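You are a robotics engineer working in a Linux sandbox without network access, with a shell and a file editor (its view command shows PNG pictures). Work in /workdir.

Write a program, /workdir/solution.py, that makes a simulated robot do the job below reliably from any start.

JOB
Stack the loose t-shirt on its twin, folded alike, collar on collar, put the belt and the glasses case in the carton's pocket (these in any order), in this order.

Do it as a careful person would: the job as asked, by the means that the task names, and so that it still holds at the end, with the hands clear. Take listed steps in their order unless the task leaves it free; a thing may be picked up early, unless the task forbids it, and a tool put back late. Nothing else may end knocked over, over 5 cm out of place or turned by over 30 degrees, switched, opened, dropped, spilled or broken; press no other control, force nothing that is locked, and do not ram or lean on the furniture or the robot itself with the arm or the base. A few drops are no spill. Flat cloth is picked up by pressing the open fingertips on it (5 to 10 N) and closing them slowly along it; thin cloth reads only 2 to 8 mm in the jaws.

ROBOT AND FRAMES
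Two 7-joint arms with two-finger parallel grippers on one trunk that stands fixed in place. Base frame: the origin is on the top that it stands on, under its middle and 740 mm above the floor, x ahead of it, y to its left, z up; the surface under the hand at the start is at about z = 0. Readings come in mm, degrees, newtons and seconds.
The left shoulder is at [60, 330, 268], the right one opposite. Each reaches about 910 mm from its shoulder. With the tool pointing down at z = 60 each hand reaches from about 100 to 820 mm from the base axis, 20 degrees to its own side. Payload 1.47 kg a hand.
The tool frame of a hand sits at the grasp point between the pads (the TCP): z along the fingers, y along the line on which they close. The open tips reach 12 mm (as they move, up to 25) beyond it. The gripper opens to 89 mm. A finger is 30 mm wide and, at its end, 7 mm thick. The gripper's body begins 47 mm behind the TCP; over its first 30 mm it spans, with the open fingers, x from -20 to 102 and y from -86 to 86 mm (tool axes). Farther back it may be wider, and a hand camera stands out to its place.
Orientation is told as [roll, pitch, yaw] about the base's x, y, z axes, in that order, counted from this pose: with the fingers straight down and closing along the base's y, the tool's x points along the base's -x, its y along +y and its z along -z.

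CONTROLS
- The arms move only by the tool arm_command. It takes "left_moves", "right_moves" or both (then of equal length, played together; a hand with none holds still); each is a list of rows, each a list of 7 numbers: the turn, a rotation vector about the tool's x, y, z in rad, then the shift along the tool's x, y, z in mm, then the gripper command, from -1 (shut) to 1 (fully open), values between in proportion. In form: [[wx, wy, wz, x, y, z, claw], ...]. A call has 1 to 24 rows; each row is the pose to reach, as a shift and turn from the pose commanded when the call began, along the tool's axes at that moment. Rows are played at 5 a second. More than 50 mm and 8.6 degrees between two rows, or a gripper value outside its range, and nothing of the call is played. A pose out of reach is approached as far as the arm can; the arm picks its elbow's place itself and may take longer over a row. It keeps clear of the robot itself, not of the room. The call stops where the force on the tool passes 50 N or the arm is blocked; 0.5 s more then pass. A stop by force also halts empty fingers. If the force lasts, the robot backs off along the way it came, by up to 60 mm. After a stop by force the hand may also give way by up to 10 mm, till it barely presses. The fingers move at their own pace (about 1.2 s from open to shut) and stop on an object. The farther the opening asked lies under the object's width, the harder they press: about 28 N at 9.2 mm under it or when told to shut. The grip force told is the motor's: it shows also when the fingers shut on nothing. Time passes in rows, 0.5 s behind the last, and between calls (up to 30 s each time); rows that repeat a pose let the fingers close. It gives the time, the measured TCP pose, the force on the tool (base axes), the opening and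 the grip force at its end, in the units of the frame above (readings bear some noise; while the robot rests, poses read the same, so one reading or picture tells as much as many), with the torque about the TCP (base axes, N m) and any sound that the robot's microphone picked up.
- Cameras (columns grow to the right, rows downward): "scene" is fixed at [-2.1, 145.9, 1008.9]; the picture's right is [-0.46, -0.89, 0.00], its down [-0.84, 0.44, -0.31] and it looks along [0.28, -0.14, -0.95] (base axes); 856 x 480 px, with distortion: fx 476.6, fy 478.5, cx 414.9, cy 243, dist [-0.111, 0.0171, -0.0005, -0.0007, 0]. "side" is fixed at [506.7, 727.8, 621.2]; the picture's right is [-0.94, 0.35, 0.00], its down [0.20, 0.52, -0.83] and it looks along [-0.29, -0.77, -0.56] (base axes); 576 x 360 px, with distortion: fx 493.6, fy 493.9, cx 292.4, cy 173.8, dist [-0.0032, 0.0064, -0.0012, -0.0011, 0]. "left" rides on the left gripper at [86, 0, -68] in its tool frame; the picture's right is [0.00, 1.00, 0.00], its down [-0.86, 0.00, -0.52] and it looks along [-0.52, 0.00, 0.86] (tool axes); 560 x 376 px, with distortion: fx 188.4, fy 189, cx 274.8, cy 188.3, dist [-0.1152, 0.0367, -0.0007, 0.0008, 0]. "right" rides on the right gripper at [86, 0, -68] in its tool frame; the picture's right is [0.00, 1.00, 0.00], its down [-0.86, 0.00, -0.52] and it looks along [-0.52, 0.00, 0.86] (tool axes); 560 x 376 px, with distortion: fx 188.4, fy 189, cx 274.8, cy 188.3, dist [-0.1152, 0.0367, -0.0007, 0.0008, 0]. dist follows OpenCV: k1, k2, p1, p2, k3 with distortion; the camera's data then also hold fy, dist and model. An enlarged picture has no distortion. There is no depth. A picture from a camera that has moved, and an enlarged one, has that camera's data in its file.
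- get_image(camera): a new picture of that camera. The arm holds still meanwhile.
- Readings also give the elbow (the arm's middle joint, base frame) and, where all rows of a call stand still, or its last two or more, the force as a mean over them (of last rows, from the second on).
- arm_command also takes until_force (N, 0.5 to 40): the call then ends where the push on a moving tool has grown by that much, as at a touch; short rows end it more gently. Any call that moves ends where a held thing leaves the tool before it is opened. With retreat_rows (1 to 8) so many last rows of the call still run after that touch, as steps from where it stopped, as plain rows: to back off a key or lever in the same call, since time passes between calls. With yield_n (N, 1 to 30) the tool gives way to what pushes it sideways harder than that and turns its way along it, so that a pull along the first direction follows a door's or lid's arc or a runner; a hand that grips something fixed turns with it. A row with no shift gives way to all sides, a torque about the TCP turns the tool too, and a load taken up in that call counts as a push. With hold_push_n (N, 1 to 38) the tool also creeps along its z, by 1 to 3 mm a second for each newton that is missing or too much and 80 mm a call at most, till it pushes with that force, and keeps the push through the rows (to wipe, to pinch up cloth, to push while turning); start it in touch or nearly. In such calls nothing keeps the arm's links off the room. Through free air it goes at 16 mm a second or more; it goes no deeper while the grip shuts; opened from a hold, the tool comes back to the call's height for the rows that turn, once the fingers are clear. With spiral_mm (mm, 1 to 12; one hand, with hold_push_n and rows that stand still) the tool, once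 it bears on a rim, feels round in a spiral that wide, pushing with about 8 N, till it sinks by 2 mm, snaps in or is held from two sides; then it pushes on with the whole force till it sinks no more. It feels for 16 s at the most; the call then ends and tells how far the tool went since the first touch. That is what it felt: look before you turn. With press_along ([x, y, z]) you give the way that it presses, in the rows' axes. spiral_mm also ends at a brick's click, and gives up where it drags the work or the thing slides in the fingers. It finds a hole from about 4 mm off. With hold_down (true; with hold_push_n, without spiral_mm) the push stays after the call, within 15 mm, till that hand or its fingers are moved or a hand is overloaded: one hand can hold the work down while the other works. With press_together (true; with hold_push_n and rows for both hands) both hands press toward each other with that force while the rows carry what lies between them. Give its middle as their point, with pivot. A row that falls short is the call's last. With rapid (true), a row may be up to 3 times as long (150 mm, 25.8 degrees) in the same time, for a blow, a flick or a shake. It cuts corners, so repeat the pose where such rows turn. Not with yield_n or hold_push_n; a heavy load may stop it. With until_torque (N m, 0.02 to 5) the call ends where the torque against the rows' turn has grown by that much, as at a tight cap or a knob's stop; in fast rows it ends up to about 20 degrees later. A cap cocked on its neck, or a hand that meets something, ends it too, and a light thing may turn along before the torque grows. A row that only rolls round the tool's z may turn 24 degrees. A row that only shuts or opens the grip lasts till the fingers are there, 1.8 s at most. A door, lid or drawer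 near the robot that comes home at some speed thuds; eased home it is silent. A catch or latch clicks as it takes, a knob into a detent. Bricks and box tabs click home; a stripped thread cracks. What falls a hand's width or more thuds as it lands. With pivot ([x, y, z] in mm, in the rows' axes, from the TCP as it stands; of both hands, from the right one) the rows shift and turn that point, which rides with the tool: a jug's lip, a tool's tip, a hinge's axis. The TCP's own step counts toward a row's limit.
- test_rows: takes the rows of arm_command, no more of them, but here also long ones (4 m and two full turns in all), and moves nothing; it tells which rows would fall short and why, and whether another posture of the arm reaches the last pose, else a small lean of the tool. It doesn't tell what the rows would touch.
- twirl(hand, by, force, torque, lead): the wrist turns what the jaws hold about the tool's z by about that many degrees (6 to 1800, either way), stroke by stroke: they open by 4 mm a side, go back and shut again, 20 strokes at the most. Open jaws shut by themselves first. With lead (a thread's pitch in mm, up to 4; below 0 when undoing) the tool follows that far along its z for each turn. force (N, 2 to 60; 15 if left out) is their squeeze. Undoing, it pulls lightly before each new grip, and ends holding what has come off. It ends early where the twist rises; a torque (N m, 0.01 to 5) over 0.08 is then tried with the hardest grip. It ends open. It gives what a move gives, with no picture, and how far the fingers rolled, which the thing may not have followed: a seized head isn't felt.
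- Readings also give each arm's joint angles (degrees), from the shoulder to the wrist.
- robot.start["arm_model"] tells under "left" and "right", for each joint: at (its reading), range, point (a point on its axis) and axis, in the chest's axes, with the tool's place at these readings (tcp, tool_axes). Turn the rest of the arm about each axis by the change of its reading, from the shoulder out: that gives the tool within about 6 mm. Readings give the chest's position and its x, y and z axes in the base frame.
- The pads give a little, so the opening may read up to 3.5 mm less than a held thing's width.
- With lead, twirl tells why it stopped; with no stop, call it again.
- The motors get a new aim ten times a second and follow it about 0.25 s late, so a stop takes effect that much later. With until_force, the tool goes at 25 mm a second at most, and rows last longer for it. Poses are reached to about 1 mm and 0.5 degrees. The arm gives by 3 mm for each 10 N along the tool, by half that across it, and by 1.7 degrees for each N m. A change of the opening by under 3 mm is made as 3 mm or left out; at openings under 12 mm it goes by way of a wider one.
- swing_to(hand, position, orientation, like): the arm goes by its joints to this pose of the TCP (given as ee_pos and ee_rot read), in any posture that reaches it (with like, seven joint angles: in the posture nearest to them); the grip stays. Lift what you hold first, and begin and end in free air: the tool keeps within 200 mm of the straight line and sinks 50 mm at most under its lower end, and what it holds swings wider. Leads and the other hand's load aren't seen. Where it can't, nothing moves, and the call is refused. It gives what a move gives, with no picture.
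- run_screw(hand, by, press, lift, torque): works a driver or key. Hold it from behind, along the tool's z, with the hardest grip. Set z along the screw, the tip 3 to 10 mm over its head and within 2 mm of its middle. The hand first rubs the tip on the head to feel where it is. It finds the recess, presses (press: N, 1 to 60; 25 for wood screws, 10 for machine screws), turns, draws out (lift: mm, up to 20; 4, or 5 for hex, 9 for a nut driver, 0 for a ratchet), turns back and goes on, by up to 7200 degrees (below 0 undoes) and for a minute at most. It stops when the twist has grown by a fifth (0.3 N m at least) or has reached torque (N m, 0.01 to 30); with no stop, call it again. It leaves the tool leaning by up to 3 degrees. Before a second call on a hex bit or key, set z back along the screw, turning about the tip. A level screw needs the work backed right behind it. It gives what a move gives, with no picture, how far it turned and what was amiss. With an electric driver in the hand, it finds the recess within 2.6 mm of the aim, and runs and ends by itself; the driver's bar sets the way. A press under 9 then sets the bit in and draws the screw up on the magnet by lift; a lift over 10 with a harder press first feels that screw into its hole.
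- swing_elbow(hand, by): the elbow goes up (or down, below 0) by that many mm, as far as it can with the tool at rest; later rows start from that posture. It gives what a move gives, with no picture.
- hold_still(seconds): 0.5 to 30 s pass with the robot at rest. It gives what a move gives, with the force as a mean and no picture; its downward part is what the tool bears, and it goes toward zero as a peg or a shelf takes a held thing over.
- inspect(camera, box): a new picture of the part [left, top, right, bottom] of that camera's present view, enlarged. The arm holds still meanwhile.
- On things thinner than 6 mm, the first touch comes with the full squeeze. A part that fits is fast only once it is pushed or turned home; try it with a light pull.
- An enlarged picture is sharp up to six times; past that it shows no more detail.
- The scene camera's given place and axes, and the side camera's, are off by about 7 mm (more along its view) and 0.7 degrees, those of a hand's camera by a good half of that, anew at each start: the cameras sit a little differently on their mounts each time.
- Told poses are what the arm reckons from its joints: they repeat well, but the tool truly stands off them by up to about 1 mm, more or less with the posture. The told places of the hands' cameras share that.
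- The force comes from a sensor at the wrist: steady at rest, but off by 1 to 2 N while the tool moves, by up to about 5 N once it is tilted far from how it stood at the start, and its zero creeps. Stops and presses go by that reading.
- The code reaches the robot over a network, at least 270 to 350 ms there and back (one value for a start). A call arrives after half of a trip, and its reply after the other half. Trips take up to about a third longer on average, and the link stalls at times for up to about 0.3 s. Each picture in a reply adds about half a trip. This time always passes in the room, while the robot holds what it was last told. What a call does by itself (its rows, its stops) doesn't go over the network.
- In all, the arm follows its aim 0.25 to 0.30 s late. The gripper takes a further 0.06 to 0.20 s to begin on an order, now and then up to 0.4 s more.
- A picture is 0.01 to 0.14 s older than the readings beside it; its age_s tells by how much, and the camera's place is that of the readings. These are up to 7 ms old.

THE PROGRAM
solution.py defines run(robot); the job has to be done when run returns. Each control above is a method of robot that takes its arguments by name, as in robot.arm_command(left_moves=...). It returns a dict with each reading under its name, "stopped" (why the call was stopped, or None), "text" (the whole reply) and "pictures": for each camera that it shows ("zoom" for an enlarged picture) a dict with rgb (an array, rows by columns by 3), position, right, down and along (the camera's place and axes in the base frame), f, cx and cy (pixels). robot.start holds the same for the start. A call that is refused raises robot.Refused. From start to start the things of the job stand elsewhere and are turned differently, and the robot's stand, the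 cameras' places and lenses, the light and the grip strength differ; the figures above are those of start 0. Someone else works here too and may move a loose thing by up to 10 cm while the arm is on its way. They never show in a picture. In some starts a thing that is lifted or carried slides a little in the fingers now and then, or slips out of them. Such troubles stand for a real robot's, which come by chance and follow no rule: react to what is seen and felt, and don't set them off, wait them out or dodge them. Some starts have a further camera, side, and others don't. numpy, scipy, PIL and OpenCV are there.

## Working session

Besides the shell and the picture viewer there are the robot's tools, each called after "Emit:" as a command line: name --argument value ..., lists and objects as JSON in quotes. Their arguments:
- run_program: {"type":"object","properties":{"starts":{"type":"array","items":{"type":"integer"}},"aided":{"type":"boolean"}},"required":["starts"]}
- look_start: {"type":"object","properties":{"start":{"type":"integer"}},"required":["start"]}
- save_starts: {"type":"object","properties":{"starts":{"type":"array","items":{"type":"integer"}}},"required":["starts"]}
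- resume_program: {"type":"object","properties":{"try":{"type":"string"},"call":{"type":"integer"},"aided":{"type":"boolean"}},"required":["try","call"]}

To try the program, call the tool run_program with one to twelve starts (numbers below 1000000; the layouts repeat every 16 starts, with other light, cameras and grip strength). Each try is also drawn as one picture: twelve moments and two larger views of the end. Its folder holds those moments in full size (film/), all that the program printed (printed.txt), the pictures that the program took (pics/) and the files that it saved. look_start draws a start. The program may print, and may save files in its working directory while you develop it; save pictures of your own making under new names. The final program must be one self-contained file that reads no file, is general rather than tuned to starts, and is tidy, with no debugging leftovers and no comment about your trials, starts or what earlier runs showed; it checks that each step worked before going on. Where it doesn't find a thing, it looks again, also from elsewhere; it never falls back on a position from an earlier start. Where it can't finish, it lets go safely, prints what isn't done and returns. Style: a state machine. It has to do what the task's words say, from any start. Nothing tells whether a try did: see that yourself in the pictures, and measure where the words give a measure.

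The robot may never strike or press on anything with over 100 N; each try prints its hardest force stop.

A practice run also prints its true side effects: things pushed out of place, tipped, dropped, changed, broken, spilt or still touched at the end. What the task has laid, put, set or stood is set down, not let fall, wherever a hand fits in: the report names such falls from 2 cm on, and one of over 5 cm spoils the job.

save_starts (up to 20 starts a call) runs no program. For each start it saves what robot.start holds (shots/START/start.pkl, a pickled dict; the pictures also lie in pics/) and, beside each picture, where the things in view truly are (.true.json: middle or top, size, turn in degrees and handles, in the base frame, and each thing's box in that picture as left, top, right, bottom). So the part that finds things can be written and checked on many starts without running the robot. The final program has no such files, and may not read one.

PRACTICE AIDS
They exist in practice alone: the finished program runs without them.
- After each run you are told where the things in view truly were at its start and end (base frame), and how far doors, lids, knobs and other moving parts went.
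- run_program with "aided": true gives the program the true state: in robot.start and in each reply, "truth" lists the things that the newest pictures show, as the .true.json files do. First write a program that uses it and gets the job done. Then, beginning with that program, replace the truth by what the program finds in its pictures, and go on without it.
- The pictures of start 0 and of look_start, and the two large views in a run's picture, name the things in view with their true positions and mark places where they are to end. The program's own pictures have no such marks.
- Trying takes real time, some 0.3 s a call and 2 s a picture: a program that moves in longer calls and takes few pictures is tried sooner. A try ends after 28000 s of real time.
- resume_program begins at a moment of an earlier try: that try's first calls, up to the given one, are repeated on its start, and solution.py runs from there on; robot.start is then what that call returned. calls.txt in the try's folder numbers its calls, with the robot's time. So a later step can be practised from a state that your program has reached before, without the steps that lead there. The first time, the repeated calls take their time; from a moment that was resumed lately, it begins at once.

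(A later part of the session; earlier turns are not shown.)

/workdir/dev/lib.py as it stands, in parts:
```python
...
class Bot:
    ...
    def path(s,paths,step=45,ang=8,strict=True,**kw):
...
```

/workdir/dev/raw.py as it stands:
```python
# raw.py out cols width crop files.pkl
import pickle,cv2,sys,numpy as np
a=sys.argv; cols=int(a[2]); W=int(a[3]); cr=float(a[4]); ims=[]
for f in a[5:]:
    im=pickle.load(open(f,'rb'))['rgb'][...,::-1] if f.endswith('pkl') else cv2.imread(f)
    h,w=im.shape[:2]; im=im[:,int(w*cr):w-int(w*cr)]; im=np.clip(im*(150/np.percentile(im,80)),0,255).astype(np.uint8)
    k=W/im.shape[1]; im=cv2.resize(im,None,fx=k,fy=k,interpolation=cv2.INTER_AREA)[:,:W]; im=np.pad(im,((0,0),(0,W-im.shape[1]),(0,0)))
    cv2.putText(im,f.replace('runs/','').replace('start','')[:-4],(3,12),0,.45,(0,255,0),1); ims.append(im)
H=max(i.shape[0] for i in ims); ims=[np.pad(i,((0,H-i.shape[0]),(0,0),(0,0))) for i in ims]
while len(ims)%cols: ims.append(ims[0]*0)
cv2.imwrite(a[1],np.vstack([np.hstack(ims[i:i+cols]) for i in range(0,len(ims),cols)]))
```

Emit:
run_program --starts '[204,205,206,207,193,200,203,192,195,199,197,202]' --aided true

```text
start 204: the program ran to its end; ended at 331 s after 144 calls; force stops 0; side effects: none; picture: runs/019_start204/film.png
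truly, at the start (base frame, mm): yellow t-shirt middle [532.0, -78.0, 30.0], its own corners (two of the hem, then the upper outer ends) [[502.0, -101.0, 8.0], [529.0, -97.0, 1.0], [607.0, -148.0, 1.0], [482.0, 14.0, 1.0]], the middle of its top edge [568.0, -43.0, 1.0], 21% lying open; belt middle [89.0, 180.0, 13.0], turned -5.0 degrees; carton's pocket top [514.0, 114.0, 4.0], turned -90.0 degrees; glasses case middle [231.0, 212.0, 18.0], turned 170.0 degrees; folded yellow t-shirt middle [511.0, 276.0, 14.0], turned -90.0 degrees; returns carton middle [514.0, 233.0, 23.0], turned -90.0 degrees; scrap tray middle [378.0, 517.0, 20.0], turned -90.0 degrees; blue roller middle [398.0, 654.0, 40.0], turned -90.0 degrees
truly, at the end (base frame, mm): yellow t-shirt middle [490.0, 280.0, 37.0], its own corners (two of the hem, then the upper outer ends) [[567.0, 318.0, 31.0], [558.0, 234.0, 26.0], [480.0, 230.0, 34.0], [506.0, 324.0, 34.0]], the middle of its top edge [611.0, 273.0, 26.0], 27% lying open; belt middle [441.0, 114.0, 17.0], turned -30.0 degrees; carton's pocket top [514.0, 114.0, 4.0], turned -90.0 degrees; glasses case middle [568.0, 113.0, 22.0], turned -91.0 degrees; little bottle middle [324.0, -497.0, 39.0], turned -45.0 degrees; little bottle middle [456.0, -501.0, 39.0], turned -120.0 degrees; soap middle [390.0, -525.0, 28.0], turned -82.0 degrees; nail brush middle [324.0, -565.0, 35.0], turned -96.0 degrees; little bottle middle [456.0, -565.0, 39.0], turned -95.0 degrees; scrap tray middle [378.0, 517.0, 20.0], turned -90.0 degrees; soap middle [390.0, -605.0, 28.0], turned -96.0 degrees; little bottle middle [456.0, -629.0, 39.0], turned -70.0 degrees; gift box middle [338.0, -565.0, 17.0], turned 0.0 degrees; blue roller middle [398.0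, 654.0, 40.0], turned -90.0 degrees; folded yellow t-shirt middle [512.0, 276.0, 14.0], turned -90.0 degrees; blue roller middle [398.0, 706.0, 40.0], turned -90.0 degrees

start 205: the program ran to its end; ended at 365 s after 152 calls; force stops 0; side effects: none; picture: runs/019_start205/film.png
truly, at the start (base frame, mm): yellow t-shirt middle [459.0, -116.0, 30.0], its own corners (two of the hem, then the upper outer ends) [[425.0, -133.0, 8.0], [452.0, -135.0, 1.0], [519.0, -200.0, 1.0], [426.0, -17.0, 1.0]], the middle of its top edge [500.0, -89.0, 1.0], 21% lying open; belt middle [101.0, 72.0, 13.0], turned -163.0 degrees; carton's pocket top [421.0, 106.0, 4.0], turned -92.0 degrees; glasses case middle [88.0, 187.0, 18.0], turned -106.0 degrees; folded yellow t-shirt middle [424.0, 268.0, 14.0], turned -93.0 degrees; returns carton middle [425.0, 225.0, 23.0], turned -92.0 degrees; scrap tray middle [328.0, 517.0, 20.0], turned -90.0 degrees
truly, at the end (base frame, mm): yellow t-shirt middle [410.0, 261.0, 40.0], its own corners (two of the hem, then the upper outer ends) [[473.0, 283.0, 34.0], [480.0, 200.0, 35.0], [366.0, 199.0, 37.0], [443.0, 312.0, 36.0]], the middle of its top edge [502.0, 264.0, 26.0], 26% lying open; belt middle [350.0, 107.0, 17.0], turned 101.0 degrees; carton's pocket top [421.0, 106.0, 4.0], turned -92.0 degrees; glasses case middle [479.0, 105.0, 22.0], turned -91.0 degrees; little bottle middle [406.0, -501.0, 39.0], turned -120.0 degrees; soap middle [340.0, -525.0, 28.0], turned -82.0 degrees; little bottle middle [406.0, -565.0, 39.0], turned -95.0 degrees; little bottle middle [274.0, -497.0, 39.0], turned -45.0 degrees; nail brush middle [274.0, -565.0, 35.0], turned -96.0 degrees; scrap tray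 middle [328.0, 517.0, 20.0], turned -90.0 degrees; soap middle [340.0, -605.0, 28.0], turned -96.0 degrees; little bottle middle [406.0, -629.0, 39.0], turned -70.0 degrees; blue roller middle [348.0, 654.0, 40.0], turned -90.0 degrees; folded yellow t-shirt middle [425.0, 267.0, 14.0], turned -93.0 degrees; gift box middle [288.0, -565.0, 17.0], turned 0.0 degrees; returns carton middle [425.0, 225.0, 23.0], turned -92.0 degrees

start 206: the program ran to its end; ended at 412 s after 180 calls; force stops 0; side effects: none; picture: runs/019_start206/film.png
truly, at the start (base frame, mm): yellow t-shirt middle [467.0, -48.0, 30.0], its own corners (two of the hem, then the upper outer ends) [[431.0, -60.0, 7.0], [459.0, -65.0, 1.0], [516.0, -138.0, 1.0], [449.0, 55.0, 1.0]], the middle of its top edge [512.0, -26.0, 1.0], 22% lying open; belt middle [172.0, 134.0, 13.0], turned -139.0 degrees; carton's pocket top [503.0, 161.0, 4.0], turned -86.0 degrees; glasses case middle [257.0, 268.0, 18.0], turned -42.0 degrees; folded yellow t-shirt middle [489.0, 322.0, 14.0], turned -86.0 degrees; returns carton middle [495.0, 279.0, 23.0], turned -86.0 degrees; scrap tray middle [378.0, 567.0, 20.0], turned -90.0 degrees; blue roller middle [398.0, 704.0, 40.0], turned -90.0 degrees; blue roller middle [398.0, 756.0, 40.0], turned -90.0 degrees
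truly, at the end (base frame, mm): yellow t-shirt middle [465.0, 343.0, 35.0], its own corners (two of the hem, then the upper outer ends) [[545.0, 360.0, 29.0], [370.0, 412.0, 5.0], [461.0, 313.0, 26.0], [513.0, 388.0, 34.0]], the middle of its top edge [586.0, 326.0, 26.0], 30% lying open; belt middle [431.0, 153.0, 17.0], turned -166.0 degrees; carton's pocket top [504.0, 158.0, 4.0], turned -87.0 degrees; glasses case middle [562.0, 158.0, 22.0], turned -87.0 degrees; little bottle middle [324.0, -447.0, 39.0], turned -45.0 degrees; soap middle [390.0, -475.0, 28.0], turned -82.0 degrees; nail brush middle [324.0, -515.0, 35.0], turned -96.0 degrees; little bottle middle [456.0, -451.0, 39.0], turned -120.0 degrees; little bottle middle [456.0, -515.0, 39.0], turned -95.0 degrees; soap middle [390.0, -555.0, 28.0], turned -96.0 degrees; little bottle middle [456.0, -579.0, 39.0], turned -70.0 degrees; gift box middle [338.0, -515.0, 17.0], turned 0.0 degrees; scrap tray middle [378.0, 567.0, 20.0], turned -90.0 degrees; folded yellow t-shirt middle [492.0, 319.0, 14.0], turned -87.0 degrees; returns carton middle [497.0, 277.0, 23.0], turned -87.0 degrees; blue roller middle [398.0, 704.0, 40.0], turned -90.0 degrees
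fold_second_side: the fingers caught no cloth

start 207: the program ran to its end; ended at 325 s after 144 calls; force stops 0; side effects: none; picture: runs/019_start207/film.png
truly, at the start (base frame, mm): yellow t-shirt middle [487.0, -119.0, 30.0], its own corners (two of the hem, then the upper outer ends) [[456.0, -141.0, 8.0], [484.0, -138.0, 1.0], [561.0, -191.0, 1.0], [439.0, -27.0, 1.0]], the middle of its top edge [523.0, -85.0, 1.0], 21% lying open; belt middle [221.0, 90.0, 13.0], turned 105.0 degrees; carton's pocket top [431.0, 114.0, 4.0], turned -93.0 degrees; glasses case middle [89.0, 192.0, 18.0], turned 180.0 degrees; folded yellow t-shirt middle [437.0, 276.0, 14.0], turned -94.0 degrees; returns carton middle [437.0, 233.0, 23.0], turned -93.0 degrees; scrap tray middle [378.0, 517.0, 20.0], turned -90.0 degrees
truly, at the end (base frame, mm): yellow t-shirt middle [409.0, 279.0, 37.0], its own corners (two of the hem, then the upper outer ends) [[478.0, 300.0, 37.0], [468.0, 223.0, 35.0], [414.0, 251.0, 30.0], [435.0, 368.0, 40.0]], the middle of its top edge [496.0, 271.0, 26.0], 26% lying open; belt middle [358.0, 120.0, 17.0], turned 72.0 degrees; carton's pocket top [431.0, 114.0, 4.0], turned -93.0 degrees; glasses case middle [485.0, 112.0, 22.0], turned -94.0 degrees; little bottle middle [324.0, -497.0, 39.0], turned -45.0 degrees; little bottle middle [456.0, -501.0, 39.0], turned -120.0 degrees; soap middle [390.0, -525.0, 28.0], turned -82.0 degrees; nail brush middle [324.0, -565.0, 35.0], turned -96.0 degrees; little bottle middle [456.0, -565.0, 39.0], turned -95.0 degrees; scrap tray middle [378.0, 517.0, 20.0], turned -90.0 degrees; soap middle [390.0, -605.0, 28.0], turned -96.0 degrees; little bottle middle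 [456.0, -629.0, 39.0], turned -70.0 degrees; gift box middle [338.0, -565.0, 17.0], turned 0.0 degrees; folded yellow t-shirt middle [438.0, 275.0, 14.0], turned -94.0 degrees; blue roller middle [398.0, 654.0, 40.0], turned -90.0 degrees; returns carton middle [437.0, 233.0, 23.0], turned -93.0 degrees

start 193: the program ran to its end; ended at 372 s after 171 calls; force stops 0; side effects: none; picture: runs/019_start193/film.png
truly, at the start (base frame, mm): yellow t-shirt middle [431.0, 84.0, 30.0], its own corners (two of the hem, then the upper outer ends) [[404.0, 58.0, 8.0], [431.0, 65.0, 1.0], [514.0, 23.0, 1.0], [371.0, 170.0, 1.0]], the middle of its top edge [463.0, 123.0, 1.0], 22% lying open; belt middle [192.0, 356.0, 13.0], turned -164.0 degrees; carton's pocket top [463.0, 307.0, 4.0], turned -92.0 degrees; glasses case middle [209.0, 522.0, 18.0], turned 22.0 degrees
truly, at the end (base frame, mm): yellow t-shirt middle [456.0, 464.0, 37.0], its own corners (two of the hem, then the upper outer ends) [[514.0, 486.0, 33.0], [557.0, 428.0, 39.0], [463.0, 447.0, 35.0], [424.0, 518.0, 30.0]], the middle of its top edge [572.0, 459.0, 28.0], 28% lying open; belt middle [391.0, 305.0, 17.0], turned 74.0 degrees; carton's pocket top [463.0, 307.0, 4.0], turned -92.0 degrees; glasses case middle [520.0, 306.0, 22.0], turned -91.0 degrees; little bottle middle [456.0, -429.0, 39.0], turned -70.0 degrees; soap middle [390.0, -405.0, 28.0], turned -96.0 degrees; nail brush middle [324.0, -365.0, 35.0], turned -96.0 degrees; little bottle middle [456.0, -365.0, 39.0], turned -95.0 degrees; folded yellow t-shirt middle [467.0, 469.0, 14.0], turned -92.0 degrees; returns carton middle [467.0, 426.0, 23.0], turned -92.0 degrees; soap middle [390.0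, -325.0, 28.0], turned -82.0 degrees; little bottle middle [324.0, -297.0, 39.0], turned -45.0 degrees; little bottle middle [456.0, -301.0, 39.0], turned -120.0 degrees; gift box middle [338.0, -365.0, 17.0], turned 0.0 degrees; pink towel middle [339.0, -646.0, 4.0], its own corners [[188.0, -502.0, 3.0], [196.0, -780.0, 7.0], [487.0, -793.0, 3.0], [487.0, -497.0, 3.0]], 97% lying open; scrap tray middle [378.0, 717.0, 20.0], turned -90.0 degrees

start 200: the program ran to its end; ended at 419 s after 190 calls; force stops 0; side effects: none; picture: runs/019_start200/film.png
truly, at the start (base frame, mm): yellow t-shirt middle [521.0, 205.0, 30.0], its own corners (two of the hem, then the upper outer ends) [[494.0, 179.0, 8.0], [521.0, 186.0, 1.0], [604.0, 144.0, 1.0], [461.0, 290.0, 1.0]], the middle of its top edge [553.0, 244.0, 1.0], 21% lying open; belt middle [141.0, 600.0, 13.0], turned 0.0 degrees; carton's pocket top [424.0, 409.0, 4.0], turned -91.0 degrees; glasses case middle [180.0, 440.0, 18.0], turned -99.0 degrees; little bottle middle [324.0, -197.0, 39.0], turned -45.0 degrees; little bottle middle [456.0, -201.0, 39.0], turned -120.0 degrees; soap middle [390.0, -225.0, 28.0], turned -82.0 degrees; nail brush middle [324.0, -265.0, 35.0], turned -96.0 degrees; little bottle middle [456.0, -265.0, 39.0], turned -95.0 degrees; gift box middle [338.0, -265.0, 17.0], turned 0.0 degrees; soap middle [390.0, -305.0, 28.0], turned -96.0 degrees; scrap tray middle [378.0, 817.0, 20.0], turned -90.0 degrees
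truly, at the end (base frame, mm): yellow t-shirt middle [403.0, 570.0, 38.0], its own corners (two of the hem, then the upper outer ends) [[464.0, 656.0, 41.0], [479.0, 504.0, 37.0], [455.0, 544.0, 34.0], [417.0, 615.0, 38.0]], the middle of its top edge [463.0, 584.0, 26.0], 26% lying open; belt middle [354.0, 409.0, 17.0], turned -150.0 degrees; carton's pocket top [424.0, 409.0, 4.0], turned -91.0 degrees; glasses case middle [481.0, 407.0, 22.0], turned -91.0 degrees; returns carton middle [426.0, 528.0, 23.0], turned -91.0 degrees; little bottle middle [456.0, -329.0, 39.0], turned -70.0 degrees; pink towel middle [338.0, -546.0, 4.0], its own corners [[188.0, -402.0, 3.0], [196.0, -680.0, 7.0], [487.0, -693.0, 3.0], [487.0, -397.0, 3.0]], 97% lying open; folded yellow t-shirt middle [425.0, 571.0, 14.0], turned -91.0 degrees; soap middle [390.0, -305.0, 28.0], turned -96.0 degrees; nail brush middle [324.0, -265.0, 35.0], turned -96.0 degrees; little bottle middle [456.0, -265.0, 39.0], turned -95.0 degrees; soap middle [390.0, -225.0, 28.0], turned -82.0 degrees; gift box middle [338.0, -265.0, 17.0], turned 0.0 degrees; little bottle middle [324.0, -197.0, 39.0], turned -45.0 degrees; little bottle middle [456.0, -201.0, 39.0], turned -120.0 degrees
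fold_second_side: the cloth slipped out

start 203: the program ran to its end; ended at 393 s after 163 calls; force stops 0; side effects: none; picture: runs/019_start203/film.png
truly, at the start (base frame, mm): yellow t-shirt middle [429.0, 187.0, 30.0], its own corners (two of the hem, then the upper outer ends) [[392.0, 180.0, 7.0], [418.0, 172.0, 1.0], [465.0, 91.0, 1.0], [425.0, 291.0, 1.0]], the middle of its top edge [476.0, 203.0, 1.0], 21% lying open; belt middle [177.0, 378.0, 13.0], turned -170.0 degrees; carton's pocket top [420.0, 417.0, 4.0], turned -89.0 degrees; glasses case middle [78.0, 536.0, 18.0], turned -162.0 degrees; little bottle middle [456.0, -201.0, 39.0], turned -120.0 degrees; little bottle middle [324.0, -197.0, 39.0], turned -45.0 degrees; soap middle [390.0, -225.0, 28.0], turned -82.0 degrees; little bottle middle [456.0, -265.0, 39.0], turned -95.0 degrees; nail brush middle [324.0, -265.0, 35.0], turned -96.0 degrees; soap middle [390.0, -305.0, 28.0], turned -96.0 degrees; little bottle middle [456.0, -329.0, 39.0], turned -70.0 degrees
truly, at the end (base frame, mm): yellow t-shirt middle [366.0, 591.0, 39.0], its own corners (two of the hem, then the upper outer ends) [[453.0, 651.0, 26.0], [399.0, 590.0, 28.0], [385.0, 562.0, 29.0], [350.0, 632.0, 47.0]], the middle of its top edge [479.0, 596.0, 26.0], 25% lying open; belt middle [350.0, 412.0, 17.0], turned 71.0 degrees; carton's pocket top [420.0, 417.0, 4.0], turned -88.0 degrees; glasses case middle [478.0, 420.0, 22.0], turned 91.0 degrees; returns carton middle [417.0, 536.0, 23.0], turned -88.0 degrees; little bottle middle [456.0, -329.0, 39.0], turned -70.0 degrees; pink towel middle [339.0, -546.0, 4.0], its own corners [[188.0, -402.0, 3.0], [196.0, -680.0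, 7.0], [487.0, -693.0, 3.0], [487.0, -397.0, 3.0]], 97% lying open; soap middle [390.0, -305.0, 28.0], turned -96.0 degrees; folded yellow t-shirt middle [414.0, 579.0, 14.0], turned -89.0 degrees; nail brush middle [324.0, -265.0, 35.0], turned -96.0 degrees; little bottle middle [456.0, -265.0, 39.0], turned -95.0 degrees; soap middle [390.0, -225.0, 28.0], turned -82.0 degrees; gift box middle [338.0, -265.0, 17.0], turned 0.0 degrees; little bottle middle [324.0, -197.0, 39.0], turned -45.0 degrees; little bottle middle [456.0, -201.0, 39.0], turned -120.0 degrees

start 192: the program ran to its end; ended at 346 s after 150 calls; force stops 0; side effects: none; picture: runs/019_start192/film.png
truly, at the start (base frame, mm): yellow t-shirt middle [536.0, -81.0, 30.0], its own corners (two of the hem, then the upper outer ends) [[505.0, -103.0, 7.0], [533.0, -100.0, 1.0], [609.0, -153.0, 1.0], [488.0, 11.0, 1.0]], the middle of its top edge [573.0, -47.0, 1.0], 21% lying open; belt middle [129.0, 42.0, 13.0], turned -114.0 degrees; carton's pocket top [446.0, 108.0, 4.0], turned -88.0 degrees; glasses case middle [225.0, 121.0, 18.0], turned 17.0 degrees; folded yellow t-shirt middle [437.0, 269.0, 14.0], turned -88.0 degrees; returns carton middle [441.0, 227.0, 23.0], turned -88.0 degrees; scrap tray middle [378.0, 517.0, 20.0], turned -90.0 degrees
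truly, at the end (base frame, mm): yellow t-shirt middle [401.0, 275.0, 37.0], its own corners (two of the hem, then the upper outer ends) [[471.0, 303.0, 32.0], [477.0, 205.0, 33.0], [400.0, 236.0, 31.0], [434.0, 319.0, 41.0]], the middle of its top edge [483.0, 271.0, 26.0], 26% lying open; belt middle [370.0, 103.0, 17.0], turned -83.0 degrees; carton's pocket top [446.0, 108.0, 4.0], turned -88.0 degrees; glasses case middle [495.0, 109.0, 22.0], turned 91.0 degrees; little bottle middle [324.0, -497.0, 39.0], turned -45.0 degrees; little bottle middle [456.0, -501.0, 39.0], turned -120.0 degrees; soap middle [390.0, -525.0, 28.0], turned -82.0 degrees; nail brush middle [324.0, -565.0, 35.0], turned -96.0 degrees; little bottle middle [456.0, -565.0, 39.0], turned -95.0 degrees; scrap tray middle [378.0, 517.0, 20.0], turned -90.0 degrees; soap middle [390.0, -605.0, 28.0], turned -96.0 degrees; little bottle middle [456.0, -629.0, 39.0], turned -70.0 degrees; gift box middle [338.0, -565.0, 17.0], turned 0.0 degrees; blue roller middle [398.0, 654.0, 40.0], turned -90.0 degrees; folded yellow t-shirt middle [438.0, 269.0, 14.0], turned -88.0 degrees; returns carton middle [441.0, 227.0, 23.0], turned -88.0 degrees

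start 195: the program ran to its end; ended at 369 s after 161 calls; force stops 0; side effects: none; picture: runs/019_start195/film.png
truly, at the start (base frame, mm): yellow t-shirt middle [456.0, -105.0, 30.0], its own corners (two of the hem, then the upper outer ends) [[419.0, -113.0, 7.0], [446.0, -121.0, 1.0], [495.0, -200.0, 1.0], [448.0, -1.0, 1.0]], the middle of its top edge [503.0, -88.0, 1.0], 21% lying open; belt middle [217.0, 68.0, 13.0], turned 11.0 degrees; carton's pocket top [457.0, 115.0, 4.0], turned -91.0 degrees; glasses case middle [80.0, 150.0, 18.0], turned -31.0 degrees; returns carton middle [460.0, 234.0, 23.0], turned -91.0 degrees; folded yellow t-shirt middle [458.0, 277.0, 14.0], turned -92.0 degrees
truly, at the end (base frame, mm): yellow t-shirt middle [444.0, 285.0, 37.0], its own corners (two of the hem, then the upper outer ends) [[513.0, 321.0, 38.0], [525.0, 194.0, 39.0], [452.0, 289.0, 30.0], [472.0, 375.0, 42.0]], the middle of its top edge [542.0, 282.0, 26.0], 28% lying open; belt middle [386.0, 115.0, 17.0], turned -20.0 degrees; carton's pocket top [457.0, 115.0, 4.0], turned -91.0 degrees; glasses case middle [514.0, 113.0, 22.0], turned -91.0 degrees; little bottle middle [406.0, -501.0, 39.0], turned -120.0 degrees; soap middle [340.0, -525.0, 28.0], turned -82.0 degrees; little bottle middle [406.0, -565.0, 39.0], turned -95.0 degrees; little bottle middle [274.0, -497.0, 39.0], turned -45.0 degrees; nail brush middle [274.0, -565.0, 35.0], turned -96.0 degrees; scrap tray middle [328.0, 517.0, 20.0], turned -90.0 degrees; soap middle [340.0, -605.0, 28.0], turned -96.0 degrees; little bottle middle [406.0, -629.0, 39.0], turned -70.0 degrees; blue roller middle [348.0, 654.0, 40.0], turned -90.0 degrees; folded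 yellow t-shirt middle [459.0, 277.0, 14.0], turned -92.0 degrees; gift box middle [288.0, -565.0, 17.0], turned 0.0 degrees; returns carton middle [460.0, 234.0, 23.0], turned -91.0 degrees
fold_second_side: the fingers caught no cloth

start 199: the program ran to its end; ended at 355 s after 150 calls; force stops 0; side effects: none; picture: runs/019_start199/film.png
truly, at the start (base frame, mm): yellow t-shirt middle [506.0, -123.0, 30.0], its own corners (two of the hem, then the upper outer ends) [[470.0, -133.0, 8.0], [496.0, -139.0, 1.0], [550.0, -216.0, 1.0], [494.0, -19.0, 1.0]], the middle of its top edge [552.0, -104.0, 1.0], 22% lying open; belt middle [176.0, 89.0, 13.0], turned 110.0 degrees; carton's pocket top [507.0, 114.0, 4.0], turned -86.0 degrees; glasses case middle [225.0, 294.0, 18.0], turned 164.0 degrees; folded yellow t-shirt middle [494.0, 275.0, 14.0], turned -87.0 degrees; returns carton middle [500.0, 233.0, 23.0], turned -86.0 degrees
truly, at the end (base frame, mm): yellow t-shirt middle [447.0, 255.0, 37.0], its own corners (two of the hem, then the upper outer ends) [[450.0, 193.0, 26.0], [531.0, 200.0, 26.0], [451.0, 263.0, 35.0], [442.0, 284.0, 26.0]], the middle of its top edge [551.0, 275.0, 26.0], 27% lying open; belt middle [435.0, 108.0, 17.0], turned 84.0 degrees; carton's pocket top [507.0, 114.0, 4.0], turned -86.0 degrees; glasses case middle [561.0, 119.0, 22.0], turned 93.0 degrees; little bottle middle [324.0, -497.0, 39.0], turned -45.0 degrees; little bottle middle [456.0, -501.0, 39.0], turned -120.0 degrees; soap middle [390.0, -525.0, 28.0], turned -82.0 degrees; nail brush middle [324.0, -565.0, 35.0], turned -96.0 degrees; little bottle middle [456.0, -565.0, 39.0], turned -95.0 degrees; scrap tray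 middle [378.0, 517.0, 20.0], turned -90.0 degrees; soap middle [390.0, -605.0, 28.0], turned -96.0 degrees; little bottle middle [456.0, -629.0, 39.0], turned -70.0 degrees; gift box middle [338.0, -565.0, 17.0], turned 0.0 degrees; blue roller middle [398.0, 654.0, 40.0], turned -90.0 degrees; folded yellow t-shirt middle [495.0, 275.0, 14.0], turned -87.0 degrees; blue roller middle [398.0, 706.0, 40.0], turned -90.0 degrees

start 197: the program ran to its end; ended at 360 s after 150 calls; force stops 0; side effects: none; picture: runs/019_start197/film.png
truly, at the start (base frame, mm): yellow t-shirt middle [488.0, -113.0, 30.0], its own corners (two of the hem, then the upper outer ends) [[454.0, -129.0, 7.0], [481.0, -131.0, 1.0], [545.0, -199.0, 1.0], [461.0, -13.0, 1.0]], the middle of its top edge [531.0, -88.0, 1.0], 21% lying open; belt middle [227.0, 73.0, 13.0], turned -96.0 degrees; carton's pocket top [431.0, 110.0, 4.0], turned -92.0 degrees; glasses case middle [173.0, 235.0, 18.0], turned 42.0 degrees; folded yellow t-shirt middle [435.0, 272.0, 14.0], turned -93.0 degrees; returns carton middle [436.0, 229.0, 23.0], turned -92.0 degrees; scrap tray middle [378.0, 517.0, 20.0], turned -90.0 degrees; blue roller middle [398.0, 654.0, 40.0], turned -90.0 degrees
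truly, at the end (base frame, mm): yellow t-shirt middle [400.0, 271.0, 35.0], its own corners (two of the hem, then the upper outer ends) [[479.0, 295.0, 35.0], [466.0, 218.0, 32.0], [379.0, 271.0, 30.0], [467.0, 332.0, 35.0]], the middle of its top edge [494.0, 270.0, 26.0], 29% lying open; belt middle [357.0, 112.0, 17.0], turned -159.0 degrees; carton's pocket top [431.0, 110.0, 4.0], turned -92.0 degrees; glasses case middle [487.0, 107.0, 22.0], turned 87.0 degrees; little bottle middle [324.0, -497.0, 39.0], turned -45.0 degrees; little bottle middle [456.0, -501.0, 39.0], turned -120.0 degrees; soap middle [390.0, -525.0, 28.0], turned -82.0 degrees; nail brush middle [324.0, -565.0, 35.0], turned -96.0 degrees; little bottle middle [456.0, -565.0, 39.0], turned -95.0 degrees; scrap tray middle [378.0, 517.0, 20.0], turned -90.0 degrees; soap middle [390.0, -605.0, 28.0], turned -96.0 degrees; little bottle middle [456.0, -629.0, 39.0], turned -70.0 degrees; gift box middle [338.0, -565.0, 17.0], turned 0.0 degrees; blue roller middle [398.0, 654.0, 40.0], turned -90.0 degrees; folded yellow t-shirt middle [435.0, 271.0, 14.0], turned -93.0 degrees; returns carton middle [436.0, 229.0, 23.0], turned -92.0 degrees

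start 202: the program ran to its end; ended at 357 s after 153 calls; force stops 0; side effects: none; picture: runs/019_start202/film.png
truly, at the start (base frame, mm): yellow t-shirt middle [489.0, -102.0, 30.0], its own corners (two of the hem, then the upper outer ends) [[460.0, -126.0, 8.0], [487.0, -121.0, 1.0], [567.0, -169.0, 1.0], [436.0, -12.0, 1.0]], the middle of its top edge [524.0, -66.0, 1.0], 21% lying open; belt middle [158.0, 18.0, 13.0], turned 46.0 degrees; carton's pocket top [412.0, 119.0, 4.0], turned -89.0 degrees; glasses case middle [89.0, 174.0, 18.0], turned 16.0 degrees; returns carton middle [410.0, 238.0, 23.0], turned -89.0 degrees; folded yellow t-shirt middle [407.0, 280.0, 14.0], turned -89.0 degrees; scrap tray middle [378.0, 517.0, 20.0], turned -90.0 degrees
truly, at the end (base frame, mm): yellow t-shirt middle [364.0, 301.0, 39.0], its own corners (two of the hem, then the upper outer ends) [[443.0, 310.0, 32.0], [359.0, 365.0, 26.0], [350.0, 258.0, 32.0], [405.0, 360.0, 37.0]], the middle of its top edge [465.0, 278.0, 26.0], 26% lying open; belt middle [341.0, 115.0, 17.0], turned 12.0 degrees; carton's pocket top [412.0, 119.0, 4.0], turned -89.0 degrees; glasses case middle [470.0, 119.0, 22.0], turned 90.0 degrees; little bottle middle [324.0, -497.0, 39.0], turned -45.0 degrees; little bottle middle [456.0, -501.0, 39.0], turned -120.0 degrees; soap middle [390.0, -525.0, 28.0], turned -82.0 degrees; nail brush middle [324.0, -565.0, 35.0], turned -96.0 degrees; little bottle middle [456.0, -565.0, 39.0], turned -95.0 degrees; scrap tray middle [378.0, 517.0, 20.0], turned -90.0 degrees; soap middle [390.0, -605.0, 28.0], turned -96.0 degrees; little bottle middle [456.0, -629.0, 39.0], turned -70.0 degrees; gift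 box middle [338.0, -565.0, 17.0], turned 0.0 degrees; folded yellow t-shirt middle [407.0, 280.0, 14.0], turned -90.0 degrees; blue roller middle [398.0, 654.0, 40.0], turned -90.0 degrees; returns carton middle [410.0, 238.0, 23.0], turned -89.0 degrees
check_pocket: a move ended early (out of reach)
```

```bash
cd /workdir && cat > dev/sheet.py <<'E'
# sheet.py run what out : what = state whose preceding picture is shown (last one), or 'final' / 'side'
import sys,glob,re,os,subprocess
run,what,out=sys.argv[1:4]; crop=sys.argv[4] if len(sys.argv)>4 else '0.25'
exec(open('/workdir/runs/'+sorted(os.path.basename(d) for d in glob.glob(f'/workdir/runs/{run}_*'))[0]+'/solution.py').read().split('STARTS=')[1].split('\n')[0].join(['S=','']))
L=[]
for s in S:
    d=f'runs/{run}_start{s}'
    if not os.path.exists(d): continue
    last=None; pick=None
    for l in open(d+'/log.txt'):
        m=re.match(r'\d+ pic (\S+)',l)
        if m:
            if m[1].endswith(what): pick=m[1]
            if 'read_shirt' in m[1] or what in('pat',): last=m[1]
        if l.startswith('== '+what) and what not in('check_stack',): pick=last
    if pick: L.append(f'{d}/{pick}.pkl')
subprocess.run(['python3','dev/raw.py',out,'6','300',crop]+L)
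E
python3 dev/sheet.py 019 fold_in_half v/a.png; python3 dev/sheet.py 019 stack v/b.png 0.3;  python3 dev/sheet.py 019 check_stack v/c.png 0.25; for s in 204 205 206 207 193 200 203 192 195 199 197 202; do echo "#### $s"; grep -E "^shirt (strip|packet)|beyond|stack over|TROUBLE" runs/019_start$s/log.txt | cut -c1-130; sed -n '/== stack/,/== check_stack/p' runs/019_start$s/log.txt | grep -E "push" | sed 's/ j\[[^]]*\]//g' | cut -c1-130; done
```

```text
#### 204
shirt packet [651.0, -59.0] 0.0 L 210.0 W 180.0 A 33992.5 True False [[86, 86], [89, 90], [88, 88]]
beyond hem [12.0, -3.5]
stack over [[-1.7, 4.1], [8.6, 0.7]] sail [6.8, -3.9] 847 0.9
stack over [[-0.1, 1.8], [21.1, 2.3]] sail [8.3, -4.3] 858 0.9
74 push t=196 l[583,2,34] F[3,0,12] o7.1 r[583,-121,34] F[3,0,14] o11.9
#### 205
shirt packet [644.0, -86.5] 0.0 L 206.0 W 223.0 A 37013.5 True False [[110, 51], [111, 90], [110, 111]]
beyond hem [15.6, -2.2]
stack over [[-4.5, 5.3], [-0.1, 43.7]] sail [23.7, -0.3] 788 0.8
stack over [[-4.8, 4.2], [2.2, 43.2]] sail [18.6, 0.1] 682 0.8
82 push t=234 l[576,3,35] F[3,1,12] o12.2 r[576,-120,36] F[3,1,12] o11.9
#### 206
TROUBLE the fingers caught no cloth
shirt packet [625.2, -75.8] 1.4 L 198.2 W 199.9 A 36809.5 True False [[96, 99], [99, 97], [99, 94]]
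shirt packet [624.9, -75.7] 1.6 L 198.1 W 200.1 A 36989.5 True False [[96, 100], [99, 96], [100, 94]]
beyond hem [4.3, -0.4]
stack over [[-5.0, 25.4], [23.7, -3.3]] sail [21.0, 21.4] 799 0.9
stack over [[-2.1, 23.7], [22.8, -3.4]] sail [22.0, 17.2] 709 0.9
102 push t=265 l[568,-17,35] F[2,1,11] o8.4 r[572,-140,33] F[3,0,12] o7.3
#### 207
shirt packet [669.0, -58.0] 0.0 L 223.0 W 188.0 A 37749.5 True False [[78, 76], [93, 94], [90, 92]]
beyond hem [45.0, 3.0]
stack over [[-7.5, 15.1], [22.5, 5.8]] sail [14.0, 5.4] 813 0.8
stack over [[-6.3, 8.1], [21.9, 8.3]] sail [13.6, 3.0] 793 0.9
74 push t=191 l[613,3,34] F[2,0,14] o8.1 r[613,-120,33] F[3,0,11] o8.1
#### 193
shirt packet [638.8, 5.1] 1.2 L 215.8 W 202.7 A 37943.5 True False [[84, 96], [97, 101], [101, 100]]
shirt packet [639.8, 4.9] 1.2 L 216.7 W 203.1 A 38145.5 True False [[83, 97], [97, 101], [101, 101]]
beyond hem [15.6, -2.4]
stack over [[7.8, 9.1], [-0.8, 20.2]] sail [11.9, -10.2] 846 0.8
stack over [[9.7, 9.9], [-0.8, 21.2]] sail [13.9, -9.9] 870 0.8
93 push t=229 l[570,59,34] F[3,0,11] o8.8 r[572,-64,32] F[2,0,12] o8.3
#### 200
TROUBLE the cloth slipped out
shirt packet [653.7, 26.0] -4.8 L 224.4 W 199.6 A 40378.0 True False [[90, 77], [99, 98], [96, 99]]
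shirt packet [653.7, 26.1] -4.8 L 225.0 W 200.1 A 40463.5 True False [[90, 78], [100, 98], [96, 99]]
beyond hem [44.8, -3.9]
stack over [[-5.2, 23.9], [20.8, 13.9]] sail [5.9, 9.0] 945 0.8
stack over [[-4.3, 18.1], [17.3, 15.4]] sail [6.4, 7.4] 884 0.8
112 push t=275 l[589,92,34] F[2,0,13] o7.9 r[579,-30,33] F[0,-1,16] o10.6
#### 203
shirt packet [673.3, 7.5] -0.7 L 226.6 W 173.6 A 35494.0 True False [[75, 74], [84, 82], [86, 86]]
shirt packet [674.3, 8.0] -0.7 L 227.6 W 174.4 A 35680.0 True False [[74, 75], [83, 83], [87, 87]]
beyond hem [36.9, -1.0]
stack over [[5.0, 23.8], [33.3, -2.6]] sail [1.7, 19.1] 940 0.8
stack over [[-5.3, 23.5], [31.6, -2.4]] sail [-3.9, 18.3] 863 0.8
85 push t=232 l[618,69,35] F[3,-1,11] o7.2 r[614,-55,32] F[3,0,12] o6.4
#### 192
shirt packet [667.1, -83.7] 1.4 L 224.1 W 205.7 A 42362.0 True False [[87, 75], [101, 101], [101, 102]]
beyond hem [36.1, 5.1]
stack over [[-5.8, 14.9], [24.8, 4.5]] sail [-0.9, 10.1] 798 0.9
stack over [[-5.2, 14.1], [22.9, 6.3]] sail [-1.3, 9.4] 852 0.9
80 push t=213 l[609,-22,33] F[3,0,12] o8.4 r[612,-145,33] F[3,1,11] o7.2
#### 195
TROUBLE the fingers caught no cloth
shirt packet [651.0, -75.5] 0.0 L 209.0 W 207.0 A 38803.0 True False [[102, 103], [102, 102], [99, 99]]
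beyond hem [19.0, -2.5]
stack over [[-6.1, 21.5], [3.3, 14.1]] sail [19.7, 8.1] 842 0.8
stack over [[-5.1, 20.8], [4.1, 14.9]] sail [19.7, 9.1] 850 0.8
91 push t=240 l[583,-15,34] F[3,0,12] o14.0 r[582,-136,31] F[1,0,14] o10.1
#### 199
shirt packet [689.5, -52.9] 4.8 L 229.6 W 188.2 A 38866.0 True False [[92, 72], [92, 89], [93, 93]]
beyond hem [38.0, 7.1]
stack over [[-2.2, 0.8], [26.1, 27.2]] sail [5.8, -7.4] 861 0.9
stack over [[-5.4, 0.3], [23.2, 27.0]] sail [2.5, -5.0] 839 0.9
80 push t=218 l[615,12,34] F[2,0,11] o7.1 r[625,-110,34] F[2,0,11] o8.0
#### 197
shirt packet [652.1, -67.7] 4.3 L 221.6 W 216.1 A 43148.5 True False [[108, 84], [100, 104], [98, 108]]
beyond hem [28.7, 10.3]
stack over [[-5.1, 16.4], [22.5, 26.8]] sail [-7.6, 0.8] 862 0.9
stack over [[-4.9, 16.5], [22.0, 26.8]] sail [-7.6, -0.3] 865 0.8
80 push t=221 l[589,-5,34] F[3,0,11] o8.3 r[597,-126,33] F[2,1,12] o7.6
#### 202
shirt packet [653.0, -68.5] 0.0 L 221.0 W 201.0 A 39886.0 True False [[82, 82], [94, 100], [100, 94]]
beyond hem [33.4, 3.2]
stack over [[-5.9, 38.0], [24.1, -3.2]] sail [-6.9, 9.1] 630 0.8
stack over [[-5.7, 34.0], [23.4, -3.1]] sail [-5.2, 9.1] 723 0.8
TROUBLE a move ended early (out of reach)
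80 push t=221 l[596,-11,33] F[2,-1,11] o8.4 r[596,-134,34] F[3,0,12] o6.4
```

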